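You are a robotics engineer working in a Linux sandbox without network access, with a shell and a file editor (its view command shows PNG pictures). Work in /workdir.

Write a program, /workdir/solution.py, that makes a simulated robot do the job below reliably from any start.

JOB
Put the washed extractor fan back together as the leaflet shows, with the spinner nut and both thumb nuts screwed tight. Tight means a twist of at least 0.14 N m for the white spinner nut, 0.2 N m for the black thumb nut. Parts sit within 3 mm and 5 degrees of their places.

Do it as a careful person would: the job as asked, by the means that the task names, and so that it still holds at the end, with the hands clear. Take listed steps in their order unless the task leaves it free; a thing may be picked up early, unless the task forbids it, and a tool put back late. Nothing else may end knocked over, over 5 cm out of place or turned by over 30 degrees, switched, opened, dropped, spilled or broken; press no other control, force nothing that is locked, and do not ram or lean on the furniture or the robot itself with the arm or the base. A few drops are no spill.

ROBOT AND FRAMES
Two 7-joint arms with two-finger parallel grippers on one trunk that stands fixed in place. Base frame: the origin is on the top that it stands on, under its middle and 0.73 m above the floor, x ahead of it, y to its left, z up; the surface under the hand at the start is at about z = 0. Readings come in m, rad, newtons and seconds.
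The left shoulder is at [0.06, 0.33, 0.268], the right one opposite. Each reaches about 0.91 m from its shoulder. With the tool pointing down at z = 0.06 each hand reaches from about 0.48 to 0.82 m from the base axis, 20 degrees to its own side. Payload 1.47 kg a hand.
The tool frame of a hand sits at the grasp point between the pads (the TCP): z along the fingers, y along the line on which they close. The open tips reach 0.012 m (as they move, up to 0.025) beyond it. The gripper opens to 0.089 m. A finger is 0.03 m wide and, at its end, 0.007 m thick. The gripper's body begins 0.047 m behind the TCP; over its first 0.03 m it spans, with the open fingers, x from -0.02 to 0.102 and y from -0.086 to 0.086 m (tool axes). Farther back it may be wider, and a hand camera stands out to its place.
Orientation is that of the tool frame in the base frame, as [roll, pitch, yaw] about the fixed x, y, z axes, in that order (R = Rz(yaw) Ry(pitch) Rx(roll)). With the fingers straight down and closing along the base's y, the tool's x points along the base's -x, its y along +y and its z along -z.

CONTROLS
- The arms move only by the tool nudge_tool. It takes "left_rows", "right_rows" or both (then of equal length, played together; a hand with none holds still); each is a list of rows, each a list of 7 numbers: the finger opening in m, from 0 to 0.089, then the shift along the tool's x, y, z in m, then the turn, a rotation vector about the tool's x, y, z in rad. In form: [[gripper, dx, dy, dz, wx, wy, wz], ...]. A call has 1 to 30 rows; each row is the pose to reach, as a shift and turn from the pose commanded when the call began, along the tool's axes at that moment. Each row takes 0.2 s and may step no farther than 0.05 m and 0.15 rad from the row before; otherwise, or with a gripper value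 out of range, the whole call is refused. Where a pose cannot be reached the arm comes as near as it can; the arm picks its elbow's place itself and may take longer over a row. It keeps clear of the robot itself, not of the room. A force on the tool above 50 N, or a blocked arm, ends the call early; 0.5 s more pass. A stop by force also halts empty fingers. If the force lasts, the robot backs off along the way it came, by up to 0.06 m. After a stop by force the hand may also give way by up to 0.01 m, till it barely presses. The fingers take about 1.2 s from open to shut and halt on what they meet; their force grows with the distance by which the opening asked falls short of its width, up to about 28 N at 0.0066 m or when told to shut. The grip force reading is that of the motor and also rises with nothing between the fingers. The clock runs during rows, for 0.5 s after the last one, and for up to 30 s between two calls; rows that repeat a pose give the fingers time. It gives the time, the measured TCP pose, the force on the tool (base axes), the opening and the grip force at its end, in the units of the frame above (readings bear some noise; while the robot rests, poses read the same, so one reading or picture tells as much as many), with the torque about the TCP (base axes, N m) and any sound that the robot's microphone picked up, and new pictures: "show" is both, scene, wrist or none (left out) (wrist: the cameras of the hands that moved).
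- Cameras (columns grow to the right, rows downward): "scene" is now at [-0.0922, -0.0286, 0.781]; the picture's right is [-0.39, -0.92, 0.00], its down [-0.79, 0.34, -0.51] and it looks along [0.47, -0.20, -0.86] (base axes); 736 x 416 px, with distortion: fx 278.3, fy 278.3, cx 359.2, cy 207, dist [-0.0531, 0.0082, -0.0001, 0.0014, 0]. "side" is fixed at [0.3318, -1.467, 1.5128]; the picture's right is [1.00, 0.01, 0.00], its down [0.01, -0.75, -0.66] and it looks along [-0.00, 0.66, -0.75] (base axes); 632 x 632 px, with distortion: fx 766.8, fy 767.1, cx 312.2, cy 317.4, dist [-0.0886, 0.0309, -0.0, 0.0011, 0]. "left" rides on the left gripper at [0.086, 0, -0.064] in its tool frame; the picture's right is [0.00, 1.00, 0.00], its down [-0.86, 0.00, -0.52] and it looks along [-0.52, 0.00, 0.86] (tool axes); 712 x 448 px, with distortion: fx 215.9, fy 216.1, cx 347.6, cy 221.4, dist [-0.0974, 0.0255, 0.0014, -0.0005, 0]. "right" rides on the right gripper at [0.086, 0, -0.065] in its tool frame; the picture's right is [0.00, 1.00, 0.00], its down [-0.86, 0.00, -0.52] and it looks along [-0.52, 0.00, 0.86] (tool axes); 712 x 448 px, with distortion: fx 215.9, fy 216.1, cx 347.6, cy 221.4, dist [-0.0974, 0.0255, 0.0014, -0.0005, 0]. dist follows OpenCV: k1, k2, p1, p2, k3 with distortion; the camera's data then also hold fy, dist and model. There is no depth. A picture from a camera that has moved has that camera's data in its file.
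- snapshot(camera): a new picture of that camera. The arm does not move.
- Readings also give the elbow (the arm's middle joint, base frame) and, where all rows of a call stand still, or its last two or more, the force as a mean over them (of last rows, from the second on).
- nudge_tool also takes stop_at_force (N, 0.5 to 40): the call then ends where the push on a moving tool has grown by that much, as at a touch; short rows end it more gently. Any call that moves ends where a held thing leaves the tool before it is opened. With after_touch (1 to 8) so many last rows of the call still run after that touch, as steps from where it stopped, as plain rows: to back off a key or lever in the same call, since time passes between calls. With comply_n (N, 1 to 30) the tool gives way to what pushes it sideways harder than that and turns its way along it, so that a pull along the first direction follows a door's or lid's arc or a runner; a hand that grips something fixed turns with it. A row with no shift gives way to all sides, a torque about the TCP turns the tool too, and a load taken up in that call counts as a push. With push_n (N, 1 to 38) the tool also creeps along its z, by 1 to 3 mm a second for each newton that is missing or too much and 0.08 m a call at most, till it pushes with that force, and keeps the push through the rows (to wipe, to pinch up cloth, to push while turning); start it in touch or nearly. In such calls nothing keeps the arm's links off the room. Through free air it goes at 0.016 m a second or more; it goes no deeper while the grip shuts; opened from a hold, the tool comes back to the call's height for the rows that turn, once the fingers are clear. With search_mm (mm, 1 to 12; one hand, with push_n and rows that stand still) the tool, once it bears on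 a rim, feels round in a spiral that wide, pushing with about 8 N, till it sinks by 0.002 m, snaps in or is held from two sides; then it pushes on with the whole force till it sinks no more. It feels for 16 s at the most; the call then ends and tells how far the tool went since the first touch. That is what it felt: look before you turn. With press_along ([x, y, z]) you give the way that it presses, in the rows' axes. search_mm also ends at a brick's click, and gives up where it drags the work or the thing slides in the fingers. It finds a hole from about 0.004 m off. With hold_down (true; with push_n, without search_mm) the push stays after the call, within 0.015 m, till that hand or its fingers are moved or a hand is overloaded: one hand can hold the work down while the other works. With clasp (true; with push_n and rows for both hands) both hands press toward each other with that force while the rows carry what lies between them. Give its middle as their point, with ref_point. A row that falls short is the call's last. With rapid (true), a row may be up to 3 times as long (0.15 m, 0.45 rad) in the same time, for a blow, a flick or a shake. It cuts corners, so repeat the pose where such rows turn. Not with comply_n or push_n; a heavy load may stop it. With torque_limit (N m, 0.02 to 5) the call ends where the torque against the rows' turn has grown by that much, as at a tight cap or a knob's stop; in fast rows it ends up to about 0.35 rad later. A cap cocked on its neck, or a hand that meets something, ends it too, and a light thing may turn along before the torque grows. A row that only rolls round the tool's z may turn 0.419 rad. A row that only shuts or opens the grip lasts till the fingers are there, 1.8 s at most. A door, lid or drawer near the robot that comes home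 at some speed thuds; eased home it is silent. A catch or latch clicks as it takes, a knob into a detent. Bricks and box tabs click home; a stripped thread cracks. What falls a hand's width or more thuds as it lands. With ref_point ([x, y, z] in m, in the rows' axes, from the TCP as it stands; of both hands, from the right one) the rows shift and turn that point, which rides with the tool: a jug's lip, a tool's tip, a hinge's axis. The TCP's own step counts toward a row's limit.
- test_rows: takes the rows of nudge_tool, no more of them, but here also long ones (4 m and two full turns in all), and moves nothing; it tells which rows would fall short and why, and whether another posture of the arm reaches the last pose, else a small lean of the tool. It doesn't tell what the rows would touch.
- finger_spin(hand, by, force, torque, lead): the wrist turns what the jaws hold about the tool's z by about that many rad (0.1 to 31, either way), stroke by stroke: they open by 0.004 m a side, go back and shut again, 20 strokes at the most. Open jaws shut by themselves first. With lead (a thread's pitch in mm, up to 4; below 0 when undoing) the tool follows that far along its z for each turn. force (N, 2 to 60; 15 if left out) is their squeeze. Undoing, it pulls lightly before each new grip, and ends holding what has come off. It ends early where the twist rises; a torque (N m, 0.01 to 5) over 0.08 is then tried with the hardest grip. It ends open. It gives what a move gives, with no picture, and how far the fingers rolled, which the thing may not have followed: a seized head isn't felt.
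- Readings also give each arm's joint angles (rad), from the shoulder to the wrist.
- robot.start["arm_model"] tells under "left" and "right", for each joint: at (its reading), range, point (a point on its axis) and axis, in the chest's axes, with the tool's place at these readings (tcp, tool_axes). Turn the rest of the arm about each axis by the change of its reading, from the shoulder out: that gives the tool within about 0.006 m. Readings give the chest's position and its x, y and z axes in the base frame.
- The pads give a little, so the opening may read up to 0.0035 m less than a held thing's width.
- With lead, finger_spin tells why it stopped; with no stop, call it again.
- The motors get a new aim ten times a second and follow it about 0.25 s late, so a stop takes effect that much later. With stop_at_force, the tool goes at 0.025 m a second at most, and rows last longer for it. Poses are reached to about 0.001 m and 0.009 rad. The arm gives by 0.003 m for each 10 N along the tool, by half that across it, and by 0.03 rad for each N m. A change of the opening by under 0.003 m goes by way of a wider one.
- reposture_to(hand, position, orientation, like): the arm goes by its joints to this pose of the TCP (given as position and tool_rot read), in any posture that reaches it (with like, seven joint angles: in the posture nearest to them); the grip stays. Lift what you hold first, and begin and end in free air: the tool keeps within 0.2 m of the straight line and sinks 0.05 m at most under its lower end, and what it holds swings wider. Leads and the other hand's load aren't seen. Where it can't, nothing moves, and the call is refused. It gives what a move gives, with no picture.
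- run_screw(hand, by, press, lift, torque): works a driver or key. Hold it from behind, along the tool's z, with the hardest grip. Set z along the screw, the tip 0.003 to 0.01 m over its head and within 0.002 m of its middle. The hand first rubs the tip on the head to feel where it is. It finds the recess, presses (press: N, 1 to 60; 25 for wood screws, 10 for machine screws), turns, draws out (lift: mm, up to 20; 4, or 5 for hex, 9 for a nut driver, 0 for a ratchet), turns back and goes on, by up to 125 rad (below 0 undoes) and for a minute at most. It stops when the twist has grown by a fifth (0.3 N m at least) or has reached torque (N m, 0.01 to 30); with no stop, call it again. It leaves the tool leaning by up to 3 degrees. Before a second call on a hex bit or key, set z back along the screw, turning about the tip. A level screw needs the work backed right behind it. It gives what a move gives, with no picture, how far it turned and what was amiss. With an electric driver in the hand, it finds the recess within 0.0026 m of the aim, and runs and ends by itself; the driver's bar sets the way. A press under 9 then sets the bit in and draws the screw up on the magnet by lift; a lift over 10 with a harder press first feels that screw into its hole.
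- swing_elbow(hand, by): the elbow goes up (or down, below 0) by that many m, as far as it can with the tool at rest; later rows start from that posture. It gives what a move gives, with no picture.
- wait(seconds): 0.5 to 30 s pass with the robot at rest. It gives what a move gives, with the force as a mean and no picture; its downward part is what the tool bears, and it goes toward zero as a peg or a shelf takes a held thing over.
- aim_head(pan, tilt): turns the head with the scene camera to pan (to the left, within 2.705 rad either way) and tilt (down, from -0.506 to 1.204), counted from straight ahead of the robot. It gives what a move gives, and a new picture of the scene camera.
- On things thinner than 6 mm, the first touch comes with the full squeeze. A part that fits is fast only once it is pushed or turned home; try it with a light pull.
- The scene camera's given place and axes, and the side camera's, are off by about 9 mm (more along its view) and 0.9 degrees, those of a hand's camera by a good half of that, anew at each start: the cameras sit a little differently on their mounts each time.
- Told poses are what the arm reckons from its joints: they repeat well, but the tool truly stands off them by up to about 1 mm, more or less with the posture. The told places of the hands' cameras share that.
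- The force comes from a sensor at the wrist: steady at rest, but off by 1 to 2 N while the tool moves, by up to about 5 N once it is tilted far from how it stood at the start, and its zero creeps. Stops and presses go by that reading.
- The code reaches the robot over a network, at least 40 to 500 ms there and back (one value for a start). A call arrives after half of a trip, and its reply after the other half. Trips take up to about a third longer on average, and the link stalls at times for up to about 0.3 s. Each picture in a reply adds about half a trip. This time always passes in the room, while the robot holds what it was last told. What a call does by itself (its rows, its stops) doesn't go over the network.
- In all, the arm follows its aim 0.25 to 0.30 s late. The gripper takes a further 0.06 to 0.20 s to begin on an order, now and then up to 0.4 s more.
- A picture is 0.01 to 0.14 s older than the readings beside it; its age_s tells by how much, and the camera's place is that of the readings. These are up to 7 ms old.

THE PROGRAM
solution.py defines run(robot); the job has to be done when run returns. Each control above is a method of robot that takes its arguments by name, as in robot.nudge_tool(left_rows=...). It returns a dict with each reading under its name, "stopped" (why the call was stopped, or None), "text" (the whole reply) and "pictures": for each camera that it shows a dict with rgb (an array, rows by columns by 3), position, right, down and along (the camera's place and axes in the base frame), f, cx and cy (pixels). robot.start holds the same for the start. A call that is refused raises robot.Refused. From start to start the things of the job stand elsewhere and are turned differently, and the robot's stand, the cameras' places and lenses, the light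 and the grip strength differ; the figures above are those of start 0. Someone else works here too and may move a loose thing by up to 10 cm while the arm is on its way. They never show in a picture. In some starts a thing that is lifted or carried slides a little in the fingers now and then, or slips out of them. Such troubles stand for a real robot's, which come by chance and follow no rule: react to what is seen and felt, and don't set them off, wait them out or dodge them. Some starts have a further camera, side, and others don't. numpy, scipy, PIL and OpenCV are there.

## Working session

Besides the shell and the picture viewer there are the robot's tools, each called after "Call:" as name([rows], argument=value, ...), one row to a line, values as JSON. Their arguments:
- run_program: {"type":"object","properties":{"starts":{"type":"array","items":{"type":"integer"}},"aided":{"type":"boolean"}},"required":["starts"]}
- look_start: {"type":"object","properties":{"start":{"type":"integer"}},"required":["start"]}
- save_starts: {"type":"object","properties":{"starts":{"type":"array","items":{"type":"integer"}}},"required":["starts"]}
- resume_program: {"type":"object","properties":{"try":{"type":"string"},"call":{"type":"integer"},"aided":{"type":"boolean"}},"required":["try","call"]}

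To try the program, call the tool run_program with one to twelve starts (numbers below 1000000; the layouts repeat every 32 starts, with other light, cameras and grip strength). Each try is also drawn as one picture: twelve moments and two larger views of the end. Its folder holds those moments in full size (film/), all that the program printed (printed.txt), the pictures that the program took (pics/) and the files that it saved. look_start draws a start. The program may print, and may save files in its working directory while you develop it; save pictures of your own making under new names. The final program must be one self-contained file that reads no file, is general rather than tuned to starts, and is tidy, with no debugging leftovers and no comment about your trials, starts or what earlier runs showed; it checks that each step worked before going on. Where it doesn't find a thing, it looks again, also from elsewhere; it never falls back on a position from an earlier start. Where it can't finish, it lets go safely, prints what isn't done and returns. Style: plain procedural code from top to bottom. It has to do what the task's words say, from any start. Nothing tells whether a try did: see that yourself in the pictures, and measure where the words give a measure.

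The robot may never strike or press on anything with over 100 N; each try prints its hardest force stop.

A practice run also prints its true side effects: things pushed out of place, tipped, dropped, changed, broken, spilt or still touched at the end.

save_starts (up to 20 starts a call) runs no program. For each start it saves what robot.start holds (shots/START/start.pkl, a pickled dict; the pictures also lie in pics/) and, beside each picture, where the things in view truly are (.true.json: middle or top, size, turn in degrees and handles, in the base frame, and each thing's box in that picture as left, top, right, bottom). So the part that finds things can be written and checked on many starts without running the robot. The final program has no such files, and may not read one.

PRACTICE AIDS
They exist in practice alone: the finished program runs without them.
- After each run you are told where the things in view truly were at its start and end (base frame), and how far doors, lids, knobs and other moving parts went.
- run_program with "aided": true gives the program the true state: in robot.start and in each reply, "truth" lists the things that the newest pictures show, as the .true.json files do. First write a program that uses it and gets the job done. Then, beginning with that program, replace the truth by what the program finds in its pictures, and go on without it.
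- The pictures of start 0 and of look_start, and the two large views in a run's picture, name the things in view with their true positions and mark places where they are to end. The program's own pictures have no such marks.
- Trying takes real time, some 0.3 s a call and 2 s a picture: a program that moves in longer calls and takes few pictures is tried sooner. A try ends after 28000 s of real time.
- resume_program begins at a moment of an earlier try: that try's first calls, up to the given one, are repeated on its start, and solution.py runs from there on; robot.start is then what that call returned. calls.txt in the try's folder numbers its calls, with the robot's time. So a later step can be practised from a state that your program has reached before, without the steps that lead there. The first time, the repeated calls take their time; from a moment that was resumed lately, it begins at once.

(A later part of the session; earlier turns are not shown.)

Call:
run_program(starts=[1016,1012,1007,2016,2018,2019,2020,2021,2022,2023,2024,2026], aided=true)

```text
start 1016: the program ran to its end; ended at 1299 s after 666 calls; force stops 0; side effects: none; picture: runs/042_start1016/film.png
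truly, at the start (base frame, m): extractor fan frame middle [0.307, -0.2, 0.057], turned -90.0 degrees; black shaft collar middle [0.375, -0.358, 0.01], turned 144.0 degrees; blue propeller middle [0.266, -0.415, 0.017], turned -90.0 degrees; orange oil trap middle [0.404, -0.606, 0.019], turned 81.0 degrees; white front panel middle [0.308, 0.054, 0.015], turned -90.0 degrees; cream louvre slat middle [0.202, -0.59, 0.014], turned -90.0 degrees; cream louvre slat middle [0.224, -0.59, 0.014], turned -90.0 degrees; cream louvre slat middle [0.246, -0.59, 0.014], turned -90.0 degrees; cream louvre slat middle [0.268, -0.59, 0.014], turned -90.0 degrees; cream louvre slat middle [0.29, -0.59, 0.014], turned -90.0 degrees; cream louvre slat middle [0.312, -0.59, 0.014], turned -90.0 degrees; cream louvre slat middle [0.334, -0.59, 0.014], turned -90.0 degrees; silver clamp bar middle [0.308, 0.259, 0.02], turned -90.0 degrees; silver clamp bar middle [0.308, 0.203, 0.02], turned -90.0 degrees; white spinner nut middle [0.403, -0.425, 0.014], turned -90.0 degrees; black thumb nut middle [0.51, -0.499, 0.008], turned 153.0 degrees
truly, at the end (base frame, m): extractor fan frame middle [0.308, -0.201, 0.057], turned -90.0 degrees; black shaft collar middle [0.329, -0.2, 0.034], turned -125.0 degrees; blue propeller middle [0.327, -0.2, 0.053], turned 76.0 degrees; orange oil trap middle [0.197, -0.2, 0.059], turned -90.0 degrees; white front panel middle [0.33, -0.201, 0.095], turned -90.0 degrees; cream louvre slat middle [0.395, -0.201, 0.099], turned -90.0 degrees; cream louvre slat middle [0.33, -0.2, 0.099], turned -90.0 degrees; cream louvre slat middle [0.374, -0.2, 0.099], turned -90.0 degrees; cream louvre slat middle [0.308, -0.199, 0.099], turned -90.0 degrees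; cream louvre slat middle [0.286, -0.2, 0.099], turned -90.0 degrees; cream louvre slat middle [0.352, -0.2, 0.099], turned -90.0 degrees; cream louvre slat middle [0.264, -0.2, 0.099], turned -90.0 degrees; silver clamp bar middle [0.329, -0.299, 0.105], turned -89.0 degrees; silver clamp bar middle [0.33, -0.103, 0.105], turned -90.0 degrees; white spinner nut middle [0.329, -0.201, 0.077], turned -42.0 degrees; black thumb nut middle [0.329, -0.299, 0.11], turned -68.0 degrees
the panel slipped out of the fingers; trying again
The fan is put together and its three nuts are tight.

start 1012: the program ran to its end; ended at 1324 s after 751 calls; force stops 0; side effects: none; picture: runs/042_start1012/film.png
truly, at the start (base frame, m): extractor fan frame middle [0.307, 0.0, 0.057], turned -90.0 degrees; black shaft collar middle [0.488, -0.416, 0.006], turned -123.0 degrees; blue propeller middle [0.281, -0.206, 0.017], turned 0.0 degrees; orange oil trap middle [0.405, -0.425, 0.019], turned -90.0 degrees; white front panel middle [0.307, 0.255, 0.015], turned -90.0 degrees; cream louvre slat middle [0.202, -0.39, 0.014], turned -90.0 degrees; cream louvre slat middle [0.224, -0.39, 0.014], turned -90.0 degrees; cream louvre slat middle [0.246, -0.39, 0.014], turned -90.0 degrees; cream louvre slat middle [0.268, -0.39, 0.014], turned -90.0 degrees; cream louvre slat middle [0.29, -0.39, 0.014], turned -90.0 degrees; cream louvre slat middle [0.312, -0.39, 0.014], turned -90.0 degrees; cream louvre slat middle [0.334, -0.39, 0.014], turned -90.0 degrees; silver clamp bar middle [0.308, 0.46, 0.02], turned -90.0 degrees; silver clamp bar middle [0.308, 0.404, 0.02], turned -90.0 degrees; white spinner nut middle [0.145, -0.147, 0.01], turned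 97.0 degrees; black thumb nut middle [0.503, -0.355, 0.008], turned 84.0 degrees
truly, at the end (base frame, m): extractor fan frame middle [0.307, 0.0, 0.057], turned -90.0 degrees; black shaft collar middle [0.328, 0.0, 0.034], turned -138.0 degrees; blue propeller middle [0.327, 0.002, 0.053], turned 45.0 degrees; orange oil trap middle [0.196, 0.001, 0.059], turned 90.0 degrees; white front panel middle [0.328, 0.001, 0.095], turned -90.0 degrees; cream louvre slat middle [0.284, 0.001, 0.099], turned -90.0 degrees; cream louvre slat middle [0.372, 0.0, 0.099], turned -90.0 degrees; cream louvre slat middle [0.35, 0.002, 0.099], turned -90.0 degrees; cream louvre slat middle [0.393, 0.0, 0.099], turned -90.0 degrees; cream louvre slat middle [0.328, 0.0, 0.099], turned -90.0 degrees; cream louvre slat middle [0.262, 0.001, 0.099], turned -90.0 degrees; cream louvre slat middle [0.305, 0.001, 0.099], turned -90.0 degrees; silver clamp bar middle [0.328, 0.099, 0.105], turned -90.0 degrees; silver clamp bar middle [0.328, -0.097, 0.105], turned -91.0 degrees; white spinner nut middle [0.328, 0.0, 0.077], turned -163.0 degrees; black thumb nut middle [0.329, 0.098, 0.11], turned -148.0 degrees
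the slat does not go into its place; trying again
the slat does not go into its place; trying again
the slat does not go into its place; trying again
the slat does not go into its place; trying again
the slat does not go into its place; trying again
the slat does not go into its place; trying again
the slat does not go into its place; trying again
The fan is put together and its three nuts are tight.

start 1007: the program ran to its end; ended at 1334 s after 646 calls; force stops 0; side effects: none; picture: runs/042_start1007/film.png
truly, at the start (base frame, m): extractor fan frame middle [0.307, -0.2, 0.057], turned -90.0 degrees; black shaft collar middle [0.375, -0.558, 0.01], turned 109.0 degrees; blue propeller middle [0.266, -0.415, 0.017], turned -90.0 degrees; orange oil trap middle [0.525, -0.624, 0.015], turned 105.0 degrees; white front panel middle [0.308, 0.054, 0.015], turned -90.0 degrees; cream louvre slat middle [0.202, -0.59, 0.014], turned -90.0 degrees; cream louvre slat middle [0.224, -0.59, 0.014], turned -90.0 degrees; cream louvre slat middle [0.246, -0.59, 0.014], turned -90.0 degrees; cream louvre slat middle [0.268, -0.59, 0.014], turned -90.0 degrees; cream louvre slat middle [0.29, -0.59, 0.014], turned -90.0 degrees; cream louvre slat middle [0.312, -0.59, 0.014], turned -90.0 degrees; cream louvre slat middle [0.334, -0.59, 0.014], turned -90.0 degrees; silver clamp bar middle [0.308, 0.259, 0.02], turned -90.0 degrees; silver clamp bar middle [0.308, 0.203, 0.02], turned -90.0 degrees; white spinner nut middle [0.403, -0.425, 0.014], turned -90.0 degrees; black thumb nut middle [0.133, -0.633, 0.008], turned -86.0 degrees
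truly, at the end (base frame, m): extractor fan frame middle [0.308, -0.2, 0.057], turned -90.0 degrees; blue propeller middle [0.331, -0.199, 0.053], turned -31.0 degrees; orange oil trap middle [0.197, -0.199, 0.059], turned -90.0 degrees; white front panel middle [0.33, -0.2, 0.095], turned -90.0 degrees; cream louvre slat middle [0.351, -0.199, 0.099], turned -90.0 degrees; cream louvre slat middle [0.286, -0.199, 0.099], turned -90.0 degrees; cream louvre slat middle [0.396, -0.2, 0.099], turned -90.0 degrees; cream louvre slat middle [0.308, -0.2, 0.099], turned -90.0 degrees; cream louvre slat middle [0.329, -0.199, 0.099], turned -90.0 degrees; cream louvre slat middle [0.374, -0.2, 0.099], turned -90.0 degrees; cream louvre slat middle [0.264, -0.199, 0.099], turned -90.0 degrees; silver clamp bar middle [0.33, -0.103, 0.105], turned -90.0 degrees; silver clamp bar middle [0.329, -0.299, 0.105], turned -90.0 degrees; white spinner nut middle [0.329, -0.2, 0.077], turned 48.0 degrees; black thumb nut middle [0.329, -0.102, 0.11], turned 109.0 degrees; black thumb nut middle [0.329, -0.298, 0.11], turned 123.0 degrees
The fan is put together and its three nuts are tight.

start 2016: the program ran to its end; ended at 1343 s after 720 calls; force stops 0; side effects: none; picture: runs/042_start2016/film.png
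truly, at the start (base frame, m): extractor fan frame middle [0.301, -0.201, 0.057], turned -90.0 degrees; black shaft collar middle [0.156, -0.462, 0.006], turned -16.0 degrees; blue propeller middle [0.266, -0.415, 0.017], turned -90.0 degrees; orange oil trap middle [0.376, -0.384, 0.019], turned 82.0 degrees; white front panel middle [0.308, 0.054, 0.015], turned -90.0 degrees; cream louvre slat middle [0.202, -0.59, 0.014], turned -90.0 degrees; cream louvre slat middle [0.224, -0.59, 0.014], turned -90.0 degrees; cream louvre slat middle [0.246, -0.59, 0.014], turned -90.0 degrees; cream louvre slat middle [0.268, -0.59, 0.014], turned -90.0 degrees; cream louvre slat middle [0.29, -0.59, 0.014], turned -90.0 degrees; cream louvre slat middle [0.312, -0.59, 0.014], turned -90.0 degrees; cream louvre slat middle [0.334, -0.59, 0.014], turned -90.0 degrees; silver clamp bar middle [0.308, 0.259, 0.02], turned -90.0 degrees; silver clamp bar middle [0.308, 0.203, 0.02], turned -90.0 degrees; white spinner nut middle [0.526, -0.532, 0.01], turned -6.0 degrees; black thumb nut middle [0.399, -0.516, 0.012], turned 44.0 degrees
truly, at the end (base frame, m): extractor fan frame middle [0.301, -0.2, 0.057], turned -90.0 degrees; black shaft collar middle [0.323, -0.2, 0.034], turned -74.0 degrees; blue propeller middle [0.324, -0.198, 0.053], turned -1.0 degrees; orange oil trap middle [0.19, -0.199, 0.059], turned -90.0 degrees; white front panel middle [0.323, -0.199, 0.095], turned -90.0 degrees; cream louvre slat middle [0.322, -0.2, 0.099], turned -90.0 degrees; cream louvre slat middle [0.345, -0.198, 0.099], turned -90.0 degrees; cream louvre slat middle [0.389, -0.198, 0.099], turned -90.0 degrees; cream louvre slat middle [0.367, -0.198, 0.099], turned -90.0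 degrees; cream louvre slat middle [0.257, -0.198, 0.099], turned -90.0 degrees; cream louvre slat middle [0.301, -0.199, 0.099], turned -90.0 degrees; cream louvre slat middle [0.264, -0.208, 0.051], turned -103.0 degrees; silver clamp bar middle [0.324, -0.101, 0.105], turned -90.0 degrees; silver clamp bar middle [0.323, -0.297, 0.105], turned -90.0 degrees; white spinner nut middle [0.323, -0.201, 0.077], turned 132.0 degrees; black thumb nut middle [0.323, -0.299, 0.11], turned 169.0 degrees
the slat does not go into its place; trying again
the slat does not go into its place; trying again
the slat does not go into its place; trying again
the slat does not go into its place; trying again
SKIPPED a slat has left its slots
the fingers did not close on the thumb nut; trying again
The fan is put together and its three nuts are tight.

start 2018: the program ran to its end; ended at 1217 s after 637 calls; force stops 0; side effects: none; picture: runs/042_start2018/film.png
truly, at the start (base frame, m): extractor fan frame middle [0.307, -0.2, 0.057], turned -90.0 degrees; black shaft collar middle [0.363, -0.389, 0.01], turned -96.0 degrees; blue propeller middle [0.266, -0.415, 0.017], turned -90.0 degrees; orange oil trap middle [0.39, -0.637, 0.019], turned 178.0 degrees; white front panel middle [0.298, 0.059, 0.015], turned -92.0 degrees; cream louvre slat middle [0.202, -0.59, 0.014], turned -90.0 degrees; cream louvre slat middle [0.224, -0.59, 0.014], turned -90.0 degrees; cream louvre slat middle [0.246, -0.59, 0.014], turned -90.0 degrees; cream louvre slat middle [0.268, -0.59, 0.014], turned -90.0 degrees; cream louvre slat middle [0.29, -0.59, 0.014], turned -90.0 degrees; cream louvre slat middle [0.312, -0.59, 0.014], turned -90.0 degrees; cream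 louvre slat middle [0.334, -0.59, 0.014], turned -90.0 degrees; silver clamp bar middle [0.306, 0.264, 0.02], turned -92.0 degrees; silver clamp bar middle [0.304, 0.208, 0.02], turned -92.0 degrees; white spinner nut middle [0.129, -0.532, 0.01], turned -108.0 degrees; black thumb nut middle [0.385, -0.442, 0.012], turned -47.0 degrees
truly, at the end (base frame, m): extractor fan frame middle [0.307, -0.199, 0.057], turned -90.0 degrees; black shaft collar middle [0.329, -0.199, 0.034], turned -96.0 degrees; blue propeller middle [0.327, -0.199, 0.053], turned 77.0 degrees; orange oil trap middle [0.196, -0.2, 0.059], turned -89.0 degrees; white front panel middle [0.329, -0.199, 0.095], turned -89.0 degrees; cream louvre slat middle [0.372, -0.198, 0.099], turned -89.0 degrees; cream louvre slat middle [0.395, -0.197, 0.099], turned -89.0 degrees; cream louvre slat middle [0.306, -0.199, 0.099], turned -89.0 degrees; cream louvre slat middle [0.35, -0.198, 0.099], turned -89.0 degrees; cream louvre slat middle [0.285, -0.199, 0.099], turned -89.0 degrees; cream louvre slat middle [0.329, -0.198, 0.099], turned -89.0 degrees; cream louvre slat middle [0.262, -0.199, 0.099], turned -89.0 degrees; silver clamp bar middle [0.33, -0.296, 0.105], turned -89.0 degrees; silver clamp bar middle [0.328, -0.1, 0.105], turned -89.0 degrees; white spinner nut middle [0.329, -0.199, 0.077], turned 29.0 degrees; black thumb nut middle [0.329, -0.297, 0.11], turned 66.0 degrees
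the spinner nut is no longer where it was; trying again
The fan is put together and its three nuts are tight.

start 2019: the program ran to its end; ended at 1356 s after 708 calls; force stops 0; side effects: none; picture: runs/042_start2019/film.png
truly, at the start (base frame, m): extractor fan frame middle [0.307, -0.2, 0.057], turned -90.0 degrees; black shaft collar middle [0.403, -0.37, 0.01], turned -90.0 degrees; blue propeller middle [0.266, -0.415, 0.017], turned -90.0 degrees; orange oil trap middle [0.404, -0.585, 0.019], turned -111.0 degrees; white front panel middle [0.308, 0.054, 0.015], turned -90.0 degrees; cream louvre slat middle [0.202, -0.59, 0.014], turned -90.0 degrees; cream louvre slat middle [0.224, -0.59, 0.014], turned -90.0 degrees; cream louvre slat middle [0.246, -0.59, 0.014], turned -90.0 degrees; cream louvre slat middle [0.268, -0.59, 0.014], turned -90.0 degrees; cream louvre slat middle [0.29, -0.59, 0.014], turned -90.0 degrees; cream louvre slat middle [0.312, -0.59, 0.014], turned -90.0 degrees; cream louvre slat middle [0.334, -0.59, 0.014], turned -90.0 degrees; silver clamp bar middle [0.308, 0.259, 0.02], turned -90.0 degrees; silver clamp bar middle [0.308, 0.203, 0.02], turned -90.0 degrees; white spinner nut middle [0.403, -0.425, 0.014], turned -90.0 degrees; black thumb nut middle [0.498, -0.537, 0.008], turned 79.0 degrees
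truly, at the end (base frame, m): extractor fan frame middle [0.306, -0.2, 0.057], turned -90.0 degrees; black shaft collar middle [0.328, -0.2, 0.034], turned 0.0 degrees; blue propeller middle [0.325, -0.199, 0.053], turned 74.0 degrees; orange oil trap middle [0.196, -0.2, 0.059], turned 90.0 degrees; white front panel middle [0.328, -0.199, 0.095], turned -90.0 degrees; cream louvre slat middle [0.284, -0.199, 0.099], turned -90.0 degrees; cream louvre slat middle [0.306, -0.198, 0.099], turned -90.0 degrees; cream louvre slat middle [0.261, -0.198, 0.099], turned 90.0 degrees; cream louvre slat middle [0.393, -0.199, 0.099], turned -90.0 degrees; cream louvre slat middle [0.328, -0.199, 0.099], turned -90.0 degrees; cream louvre slat middle [0.372, -0.199, 0.099], turned -90.0 degrees; cream louvre slat middle [0.35, -0.199, 0.099], turned -90.0 degrees; silver clamp bar middle [0.328, -0.298, 0.105], turned -90.0 degrees; silver clamp bar middle [0.329, -0.101, 0.105], turned -90.0 degrees; white spinner nut middle [0.328, -0.2, 0.077], turned -41.0 degrees; black thumb nut middle [0.328, -0.298, 0.11], turned -166.0 degrees
the slat slipped out of the fingers; trying again
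the slat does not go into its place; trying again
The fan is put together and its three nuts are tight.

start 2020: the program ran to its end; ended at 1325 s after 646 calls; force stops 0; side effects: none; picture: runs/042_start2020/film.png
truly, at the start (base frame, m): extractor fan frame middle [0.307, -0.2, 0.057], turned -90.0 degrees; black shaft collar middle [0.368, -0.4, 0.01], turned 61.0 degrees; blue propeller middle [0.266, -0.415, 0.017], turned -90.0 degrees; orange oil trap middle [0.389, -0.626, 0.019], turned -143.0 degrees; white front panel middle [0.308, 0.054, 0.015], turned -90.0 degrees; cream louvre slat middle [0.202, -0.59, 0.014], turned -90.0 degrees; cream louvre slat middle [0.224, -0.59, 0.014], turned -90.0 degrees; cream louvre slat middle [0.246, -0.59, 0.014], turned -90.0 degrees; cream louvre slat middle [0.268, -0.59, 0.014], turned -90.0 degrees; cream louvre slat middle [0.29, -0.59, 0.014], turned -90.0 degrees; cream louvre slat middle [0.312, -0.59, 0.014], turned -90.0 degrees; cream louvre slat middle [0.334, -0.59, 0.014], turned -90.0 degrees; silver clamp bar middle [0.308, 0.259, 0.02], turned -90.0 degrees; silver clamp bar middle [0.308, 0.203, 0.02], turned -90.0 degrees; white spinner nut middle [0.511, -0.614, 0.01], turned 158.0 degrees; black thumb nut middle [0.461, -0.547, 0.008], turned -158.0 degrees
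truly, at the end (base frame, m): extractor fan frame middle [0.307, -0.201, 0.057], turned -90.0 degrees; black shaft collar middle [0.329, -0.2, 0.034], turned 150.0 degrees; blue propeller middle [0.326, -0.2, 0.053], turned 73.0 degrees; orange oil trap middle [0.196, -0.2, 0.059], turned 91.0 degrees; white front panel middle [0.329, -0.201, 0.095], turned -90.0 degrees; cream louvre slat middle [0.395, -0.201, 0.099], turned -90.0 degrees; cream louvre slat middle [0.351, -0.2, 0.099], turned -90.0 degrees; cream louvre slat middle [0.373, -0.201, 0.099], turned -90.0 degrees; cream louvre slat middle [0.329, -0.201, 0.099], turned -89.0 degrees; cream louvre slat middle [0.307, -0.2, 0.099], turned -90.0 degrees; cream louvre slat middle [0.263, -0.201, 0.099], turned -90.0 degrees; cream louvre slat middle [0.285, -0.2, 0.099], turned -90.0 degrees; silver clamp bar middle [0.329, -0.299, 0.105], turned -90.0 degrees; silver clamp bar middle [0.328, -0.103, 0.105], turned -90.0 degrees; white spinner nut middle [0.329, -0.201, 0.077], turned -80.0 degrees; black thumb nut middle [0.329, -0.103, 0.11], turned 35.0 degrees
the collar is no longer where it was; trying again
the slat does not go into its place; trying again
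The fan is put together and its three nuts are tight.

start 2021: the program ran to its end; ended at 1328 s after 658 calls; force stops 0; side effects: none; picture: runs/042_start2021/film.png
truly, at the start (base frame, m): extractor fan frame middle [0.307, -0.2, 0.057], turned -90.0 degrees; black shaft collar middle [0.132, -0.458, 0.006], turned -4.0 degrees; blue propeller middle [0.266, -0.415, 0.017], turned -90.0 degrees; orange oil trap middle [0.405, -0.625, 0.019], turned -90.0 degrees; white front panel middle [0.308, 0.054, 0.015], turned -90.0 degrees; cream louvre slat middle [0.202, -0.59, 0.014], turned -90.0 degrees; cream louvre slat middle [0.224, -0.59, 0.014], turned -90.0 degrees; cream louvre slat middle [0.246, -0.59, 0.014], turned -90.0 degrees; cream louvre slat middle [0.268, -0.59, 0.014], turned -90.0 degrees; cream louvre slat middle [0.29, -0.59, 0.014], turned -90.0 degrees; cream louvre slat middle [0.312, -0.59, 0.014], turned -90.0 degrees; cream louvre slat middle [0.334, -0.59, 0.014], turned -90.0 degrees; silver clamp bar middle [0.308, 0.259, 0.02], turned -90.0 degrees; silver clamp bar middle [0.308, 0.203, 0.02], turned -90.0 degrees; white spinner nut middle [0.39, -0.422, 0.014], turned 93.0 degrees; black thumb nut middle [0.51, -0.595, 0.008], turned -51.0 degrees
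truly, at the end (base frame, m): extractor fan frame middle [0.306, -0.2, 0.057], turned -90.0 degrees; black shaft collar middle [0.327, -0.2, 0.034], turned 156.0 degrees; blue propeller middle [0.328, -0.198, 0.053], turned -15.0 degrees; orange oil trap middle [0.195, -0.2, 0.059], turned 90.0 degrees; white front panel middle [0.328, -0.2, 0.095], turned -89.0 degrees; cream louvre slat middle [0.35, -0.198, 0.099], turned -89.0 degrees; cream louvre slat middle [0.328, -0.199, 0.099], turned -89.0 degrees; cream louvre slat middle [0.394, -0.198, 0.099], turned -89.0 degrees; cream louvre slat middle [0.371, -0.198, 0.099], turned -89.0 degrees; cream louvre slat middle [0.306, -0.199, 0.099], turned -89.0 degrees; cream louvre slat middle [0.262, -0.2, 0.099], turned -89.0 degrees; cream louvre slat middle [0.284, -0.2, 0.099], turned -89.0 degrees; silver clamp bar middle [0.326, -0.102, 0.105], turned -89.0 degrees; silver clamp bar middle [0.329, -0.298, 0.105], turned -89.0 degrees; white spinner nut middle [0.327, -0.2, 0.077], turned -139.0 degrees; black thumb nut middle [0.328, -0.298, 0.11], turned 82.0 degrees
the slat does not go into its place; trying again
the clamp bar slipped out of the fingers; trying again
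The fan is put together and its three nuts are tight.

start 2022: the program ran to its end; ended at 1263 s after 722 calls; force stops 0; side effects: none; picture: runs/042_start2022/film.png
truly, at the start (base frame, m): extractor fan frame middle [0.307, -0.2, 0.057], turned -90.0 degrees; black shaft collar middle [0.386, -0.48, 0.01], turned -167.0 degrees; blue propeller middle [0.266, -0.415, 0.017], turned -90.0 degrees; orange oil trap middle [0.526, -0.562, 0.015], turned 101.0 degrees; white front panel middle [0.303, 0.059, 0.015], turned -91.0 degrees; cream louvre slat middle [0.202, -0.59, 0.014], turned -90.0 degrees; cream louvre slat middle [0.224, -0.59, 0.014], turned -90.0 degrees; cream louvre slat middle [0.246, -0.59, 0.014], turned -90.0 degrees; cream louvre slat middle [0.268, -0.59, 0.014], turned -90.0 degrees; cream louvre slat middle [0.29, -0.59, 0.014], turned -90.0 degrees; cream louvre slat middle [0.312, -0.59, 0.014], turned -90.0 degrees; cream louvre slat middle [0.334, -0.59, 0.014], turned -90.0 degrees; silver clamp bar middle [0.307, 0.264, 0.02], turned -91.0 degrees; silver clamp bar middle [0.306, 0.208, 0.02], turned -91.0 degrees; white spinner nut middle [0.133, -0.523, 0.01], turned -15.0 degrees; black thumb nut middle [0.118, -0.224, 0.008], turned -134.0 degrees
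truly, at the end (base frame, m): extractor fan frame middle [0.307, -0.2, 0.057], turned -90.0 degrees; black shaft collar middle [0.329, -0.2, 0.034], turned -67.0 degrees; blue propeller middle [0.33, -0.198, 0.053], turned -15.0 degrees; orange oil trap middle [0.196, -0.199, 0.059], turned -90.0 degrees; white front panel middle [0.328, -0.199, 0.095], turned -90.0 degrees; cream louvre slat middle [0.372, -0.199, 0.099], turned -90.0 degrees; cream louvre slat middle [0.394, -0.199, 0.099], turned -90.0 degrees; cream louvre slat middle [0.35, -0.199, 0.099], turned -90.0 degrees; cream louvre slat middle [0.328, -0.198, 0.099], turned -90.0 degrees; cream louvre slat middle [0.306, -0.199, 0.098], turned -90.0 degrees; cream louvre slat middle [0.284, -0.198, 0.099], turned -90.0 degrees; cream louvre slat middle [0.262, -0.199, 0.099], turned -90.0 degrees; silver clamp bar middle [0.329, -0.298, 0.105], turned -90.0 degrees; silver clamp bar middle [0.327, -0.102, 0.105], turned -90.0 degrees; white spinner nut middle [0.329, -0.2, 0.077], turned -144.0 degrees; black thumb nut middle [0.329, -0.298, 0.11], turned -148.0 degrees
the slat does not go into its place; trying again
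the clamp bar slipped out of the fingers; trying again
The fan is put together and its three nuts are tight.

start 2023: the program ran to its end; ended at 1234 s after 648 calls; force stops 0; side effects: none; picture: runs/042_start2023/film.png
truly, at the start (base frame, m): extractor fan frame middle [0.357, -0.2, 0.057], turned -90.0 degrees; black shaft collar middle [0.453, -0.571, 0.01], turned 124.0 degrees; blue propeller middle [0.316, -0.415, 0.017], turned -90.0 degrees; orange oil trap middle [0.541, -0.645, 0.015], turned -154.0 degrees; white front panel middle [0.358, 0.054, 0.015], turned -90.0 degrees; cream louvre slat middle [0.252, -0.59, 0.014], turned -90.0 degrees; cream louvre slat middle [0.274, -0.59, 0.014], turned -90.0 degrees; cream louvre slat middle [0.296, -0.59, 0.014], turned -90.0 degrees; cream louvre slat middle [0.318, -0.59, 0.014], turned -90.0 degrees; cream louvre slat middle [0.34, -0.59, 0.014], turned -90.0 degrees; cream louvre slat middle [0.362, -0.59, 0.014], turned -90.0 degrees; cream louvre slat middle [0.384, -0.59, 0.014], turned -90.0 degrees; silver clamp bar middle [0.358, 0.259, 0.02], turned -90.0 degrees; silver clamp bar middle [0.249, 0.204, 0.021], turned -89.0 degrees; white spinner nut middle [0.442, -0.438, 0.014], turned -128.0 degrees; black thumb nut middle [0.564, -0.509, 0.008], turned -99.0 degrees
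truly, at the end (base frame, m): extractor fan frame middle [0.358, -0.2, 0.057], turned -90.0 degrees; black shaft collar middle [0.379, -0.2, 0.034], turned -67.0 degrees; blue propeller middle [0.382, -0.201, 0.053], turned -104.0 degrees; orange oil trap middle [0.246, -0.2, 0.059], turned -90.0 degrees; white front panel middle [0.38, -0.2, 0.095], turned -90.0 degrees; cream louvre slat middle [0.357, -0.2, 0.099], turned -90.0 degrees; cream louvre slat middle [0.38, -0.2, 0.099], turned -89.0 degrees; cream louvre slat middle [0.446, -0.2, 0.099], turned -90.0 degrees; cream louvre slat middle [0.424, -0.2, 0.099], turned -89.0 degrees; cream louvre slat middle [0.336, -0.201, 0.099], turned -90.0 degrees; cream louvre slat middle [0.402, -0.2, 0.099], turned -89.0 degrees; cream louvre slat middle [0.314, -0.2, 0.099], turned -89.0 degrees; silver clamp bar middle [0.38, -0.298, 0.105], turned -89.0 degrees; silver clamp bar middle [0.38, -0.103, 0.105], turned -89.0 degrees; white spinner nut middle [0.379, -0.2, 0.077], turned -4.0 degrees; black thumb nut middle [0.379, -0.298, 0.11], turned 43.0 degrees
the slat does not go into its place; trying again
The fan is put together and its three nuts are tight.

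start 2024: the program ran to its end; ended at 1238 s after 678 calls; force stops 0; side effects: none; picture: runs/042_start2024/film.png
truly, at the start (base frame, m): extractor fan frame middle [0.357, 0.05, 0.057], turned -90.0 degrees; black shaft collar middle [0.417, -0.4, 0.01], turned -14.0 degrees; blue propeller middle [0.316, -0.165, 0.017], turned -90.0 degrees; orange oil trap middle [0.562, -0.367, 0.015], turned -91.0 degrees; white front panel middle [0.358, 0.304, 0.015], turned -90.0 degrees; cream louvre slat middle [0.252, -0.34, 0.014], turned -90.0 degrees; cream louvre slat middle [0.274, -0.34, 0.014], turned -90.0 degrees; cream louvre slat middle [0.296, -0.34, 0.014], turned -90.0 degrees; cream louvre slat middle [0.318, -0.34, 0.014], turned -90.0 degrees; cream louvre slat middle [0.34, -0.34, 0.014], turned -90.0 degrees; cream louvre slat middle [0.362, -0.34, 0.014], turned -90.0 degrees; cream louvre slat middle [0.384, -0.34, 0.014], turned -90.0 degrees; silver clamp bar middle [0.358, 0.509, 0.02], turned -90.0 degrees; silver clamp bar middle [0.358, 0.453, 0.02], turned -90.0 degrees; white spinner nut middle [0.18, -0.237, 0.01], turned 5.0 degrees; black thumb nut middle [0.463, -0.334, 0.012], turned -34.0 degrees
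truly, at the end (base frame, m): extractor fan frame middle [0.357, 0.05, 0.057], turned -90.0 degrees; blue propeller middle [0.38, 0.052, 0.053], turned -30.0 degrees; orange oil trap middle [0.246, 0.051, 0.059], turned 91.0 degrees; white front panel middle [0.378, 0.05, 0.095], turned -90.0 degrees; cream louvre slat middle [0.444, 0.05, 0.099], turned -90.0 degrees; cream louvre slat middle [0.4, 0.051, 0.099], turned -90.0 degrees; cream louvre slat middle [0.378, 0.051, 0.099], turned -89.0 degrees; cream louvre slat middle [0.334, 0.051, 0.099], turned -89.0 degrees; cream louvre slat middle [0.422, 0.051, 0.099], turned -90.0 degrees; cream louvre slat middle [0.356, 0.051, 0.099], turned -89.0 degrees; cream louvre slat middle [0.312, 0.05, 0.099], turned -90.0 degrees; silver clamp bar middle [0.379, -0.048, 0.105], turned -90.0 degrees; silver clamp bar middle [0.377, 0.148, 0.105], turned -90.0 degrees; white spinner nut middle [0.379, 0.05, 0.077], turned 60.0 degrees; black thumb nut middle [0.379, -0.048, 0.11], turned -4.0 degrees; black thumb nut middle [0.378, 0.148, 0.11], turned -156.0 degrees
The fan is put together and its three nuts are tight.

start 2026: the program ran to its end; ended at 1390 s after 667 calls; force stops 0; side effects: none; picture: runs/042_start2026/film.png
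truly, at the start (base frame, m): extractor fan frame middle [0.307, -0.2, 0.057], turned -90.0 degrees; black shaft collar middle [0.516, -0.592, 0.006], turned -144.0 degrees; blue propeller middle [0.266, -0.415, 0.017], turned -90.0 degrees; orange oil trap middle [0.405, -0.625, 0.019], turned -90.0 degrees; white front panel middle [0.308, 0.054, 0.015], turned -90.0 degrees; cream louvre slat middle [0.202, -0.59, 0.014], turned -90.0 degrees; cream louvre slat middle [0.224, -0.59, 0.014], turned -90.0 degrees; cream louvre slat middle [0.246, -0.59, 0.014], turned -90.0 degrees; cream louvre slat middle [0.268, -0.59, 0.014], turned -90.0 degrees; cream louvre slat middle [0.29, -0.59, 0.014], turned -90.0 degrees; cream louvre slat middle [0.312, -0.59, 0.014], turned -90.0 degrees; cream louvre slat middle [0.334, -0.59, 0.014], turned -90.0 degrees; silver clamp bar middle [0.308, 0.259, 0.02], turned -90.0 degrees; silver clamp bar middle [0.308, 0.203, 0.02], turned -90.0 degrees; white spinner nut middle [0.516, -0.513, 0.01], turned 140.0 degrees; black thumb nut middle [0.376, -0.497, 0.012], turned -2.0 degrees
truly, at the end (base frame, m): extractor fan frame middle [0.306, -0.201, 0.057], turned -90.0 degrees; black shaft collar middle [0.327, -0.201, 0.034], turned -56.0 degrees; blue propeller middle [0.327, -0.199, 0.053], turned 6.0 degrees; orange oil trap middle [0.195, -0.202, 0.059], turned 90.0 degrees; white front panel middle [0.329, -0.201, 0.095], turned -90.0 degrees; cream louvre slat middle [0.373, -0.2, 0.099], turned -90.0 degrees; cream louvre slat middle [0.351, -0.2, 0.099], turned -90.0 degrees; cream louvre slat middle [0.307, -0.2, 0.099], turned -90.0 degrees; cream louvre slat middle [0.395, -0.2, 0.099], turned -90.0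 degrees; cream louvre slat middle [0.285, -0.2, 0.099], turned -90.0 degrees; cream louvre slat middle [0.329, -0.2, 0.099], turned -90.0 degrees; cream louvre slat middle [0.263, -0.2, 0.099], turned -90.0 degrees; silver clamp bar middle [0.329, -0.3, 0.105], turned -90.0 degrees; silver clamp bar middle [0.327, -0.104, 0.105], turned -90.0 degrees; white spinner nut middle [0.328, -0.201, 0.077], turned -65.0 degrees; black thumb nut middle [0.328, -0.299, 0.11], turned 137.0 degrees
the slat does not go into its place; trying again
the slat does not go into its place; trying again
The fan is put together and its three nuts are tight.
```

```bash
cd /workdir && cp src_041/solution_tidy.py solution.py && grep -n -E "checkpoint|INSTALL|TROUBLE|SKIPPED" runs/042_start2016/log.txt | sed -n 10,50p | cut -c1-170
```

```text
73:[157 c89 v23] INSTALL spinner nut 0 None
88:[179 c100 v25] INSTALL spinner nut 0 right
137:[342 c192 v27] checkpoint 4
138:[342 c192 v27] INSTALL oil trap 0 None
157:[363 c203 v29] INSTALL oil trap 0 right
163:[376 c211 v31] checkpoint 6
164:[376 c211 v31] INSTALL panel 0 None
177:[435 c244 v43] INSTALL panel 0 left
182:[447 c253 v45] checkpoint 7
183:[447 c253 v45] INSTALL slat 0 None
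198:[484 c268 v47] INSTALL slat 0 right
203:[493 c274 v48] TROUBLE the slat does not go into its place [ 389.8 -198.1  125.   -89.6] F[-1.  -0.3  3.2] M[ 0.18  0.06 -0.01] gap 4.0 grip 25.9 stop None
204:[493 c274 v48] INSTALL slat 1 right
206:[497 c276 v48] INSTALL slat 1 right
215:[509 c286 v51] checkpoint 8
216:[509 c286 v51] INSTALL slat 0 None
231:[538 c299 v53] INSTALL slat 0 right
239:[549 c308 v56] checkpoint 9
240:[549 c308 v56] INSTALL slat 0 None
255:[578 c321 v58] INSTALL slat 0 right
265:[594 c333 v61] checkpoint 10
266:[594 c333 v61] INSTALL slat 0 None
281:[623 c346 v63] INSTALL slat 0 right
288:[636 c355 v64] TROUBLE the slat does not go into its place [ 326.2 -211.4  123.1  -89.1] F[-0.3  0.4  3.8] M[-0.3  -0.02  0.01] gap 4.0 grip 26.0 stop None
289:[636 c355 v64] INSTALL slat 1 right
291:[640 c357 v64] INSTALL slat 1 right
301:[662 c369 v67] checkpoint 11
302:[662 c369 v67] INSTALL slat 0 None
317:[692 c382 v69] INSTALL slat 0 right
322:[699 c387 v70] TROUBLE the slat does not go into its place [ 302.7 -198.   124.6  -89.7] F[-1.5 -0.7  2.9] M[ 0.06 -0.01 -0.06] gap 4.0 grip 26.0 stop None
323:[699 c387 v70] INSTALL slat 1 right
325:[704 c389 v70] INSTALL slat 1 right
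335:[725 c400 v73] checkpoint 12
336:[725 c400 v73] INSTALL slat 0 None
351:[755 c413 v75] INSTALL slat 0 right
356:[762 c418 v76] TROUBLE the slat does not go into its place [ 280.5 -197.2  124.5  -89.4] F[-1.5 -0.4  4.5] M[ 0.06 -0.01 -0.03] gap 4.0 grip 26.0 stop None
357:[762 c418 v76] INSTALL slat 1 right
359:[767 c420 v76] INSTALL slat 1 right
371:[816 c435 v79] SKIPPED a slat has left its slots
372:[816 c435 v79] checkpoint 13
373:[816 c435 v79] INSTALL slat 0 None
```

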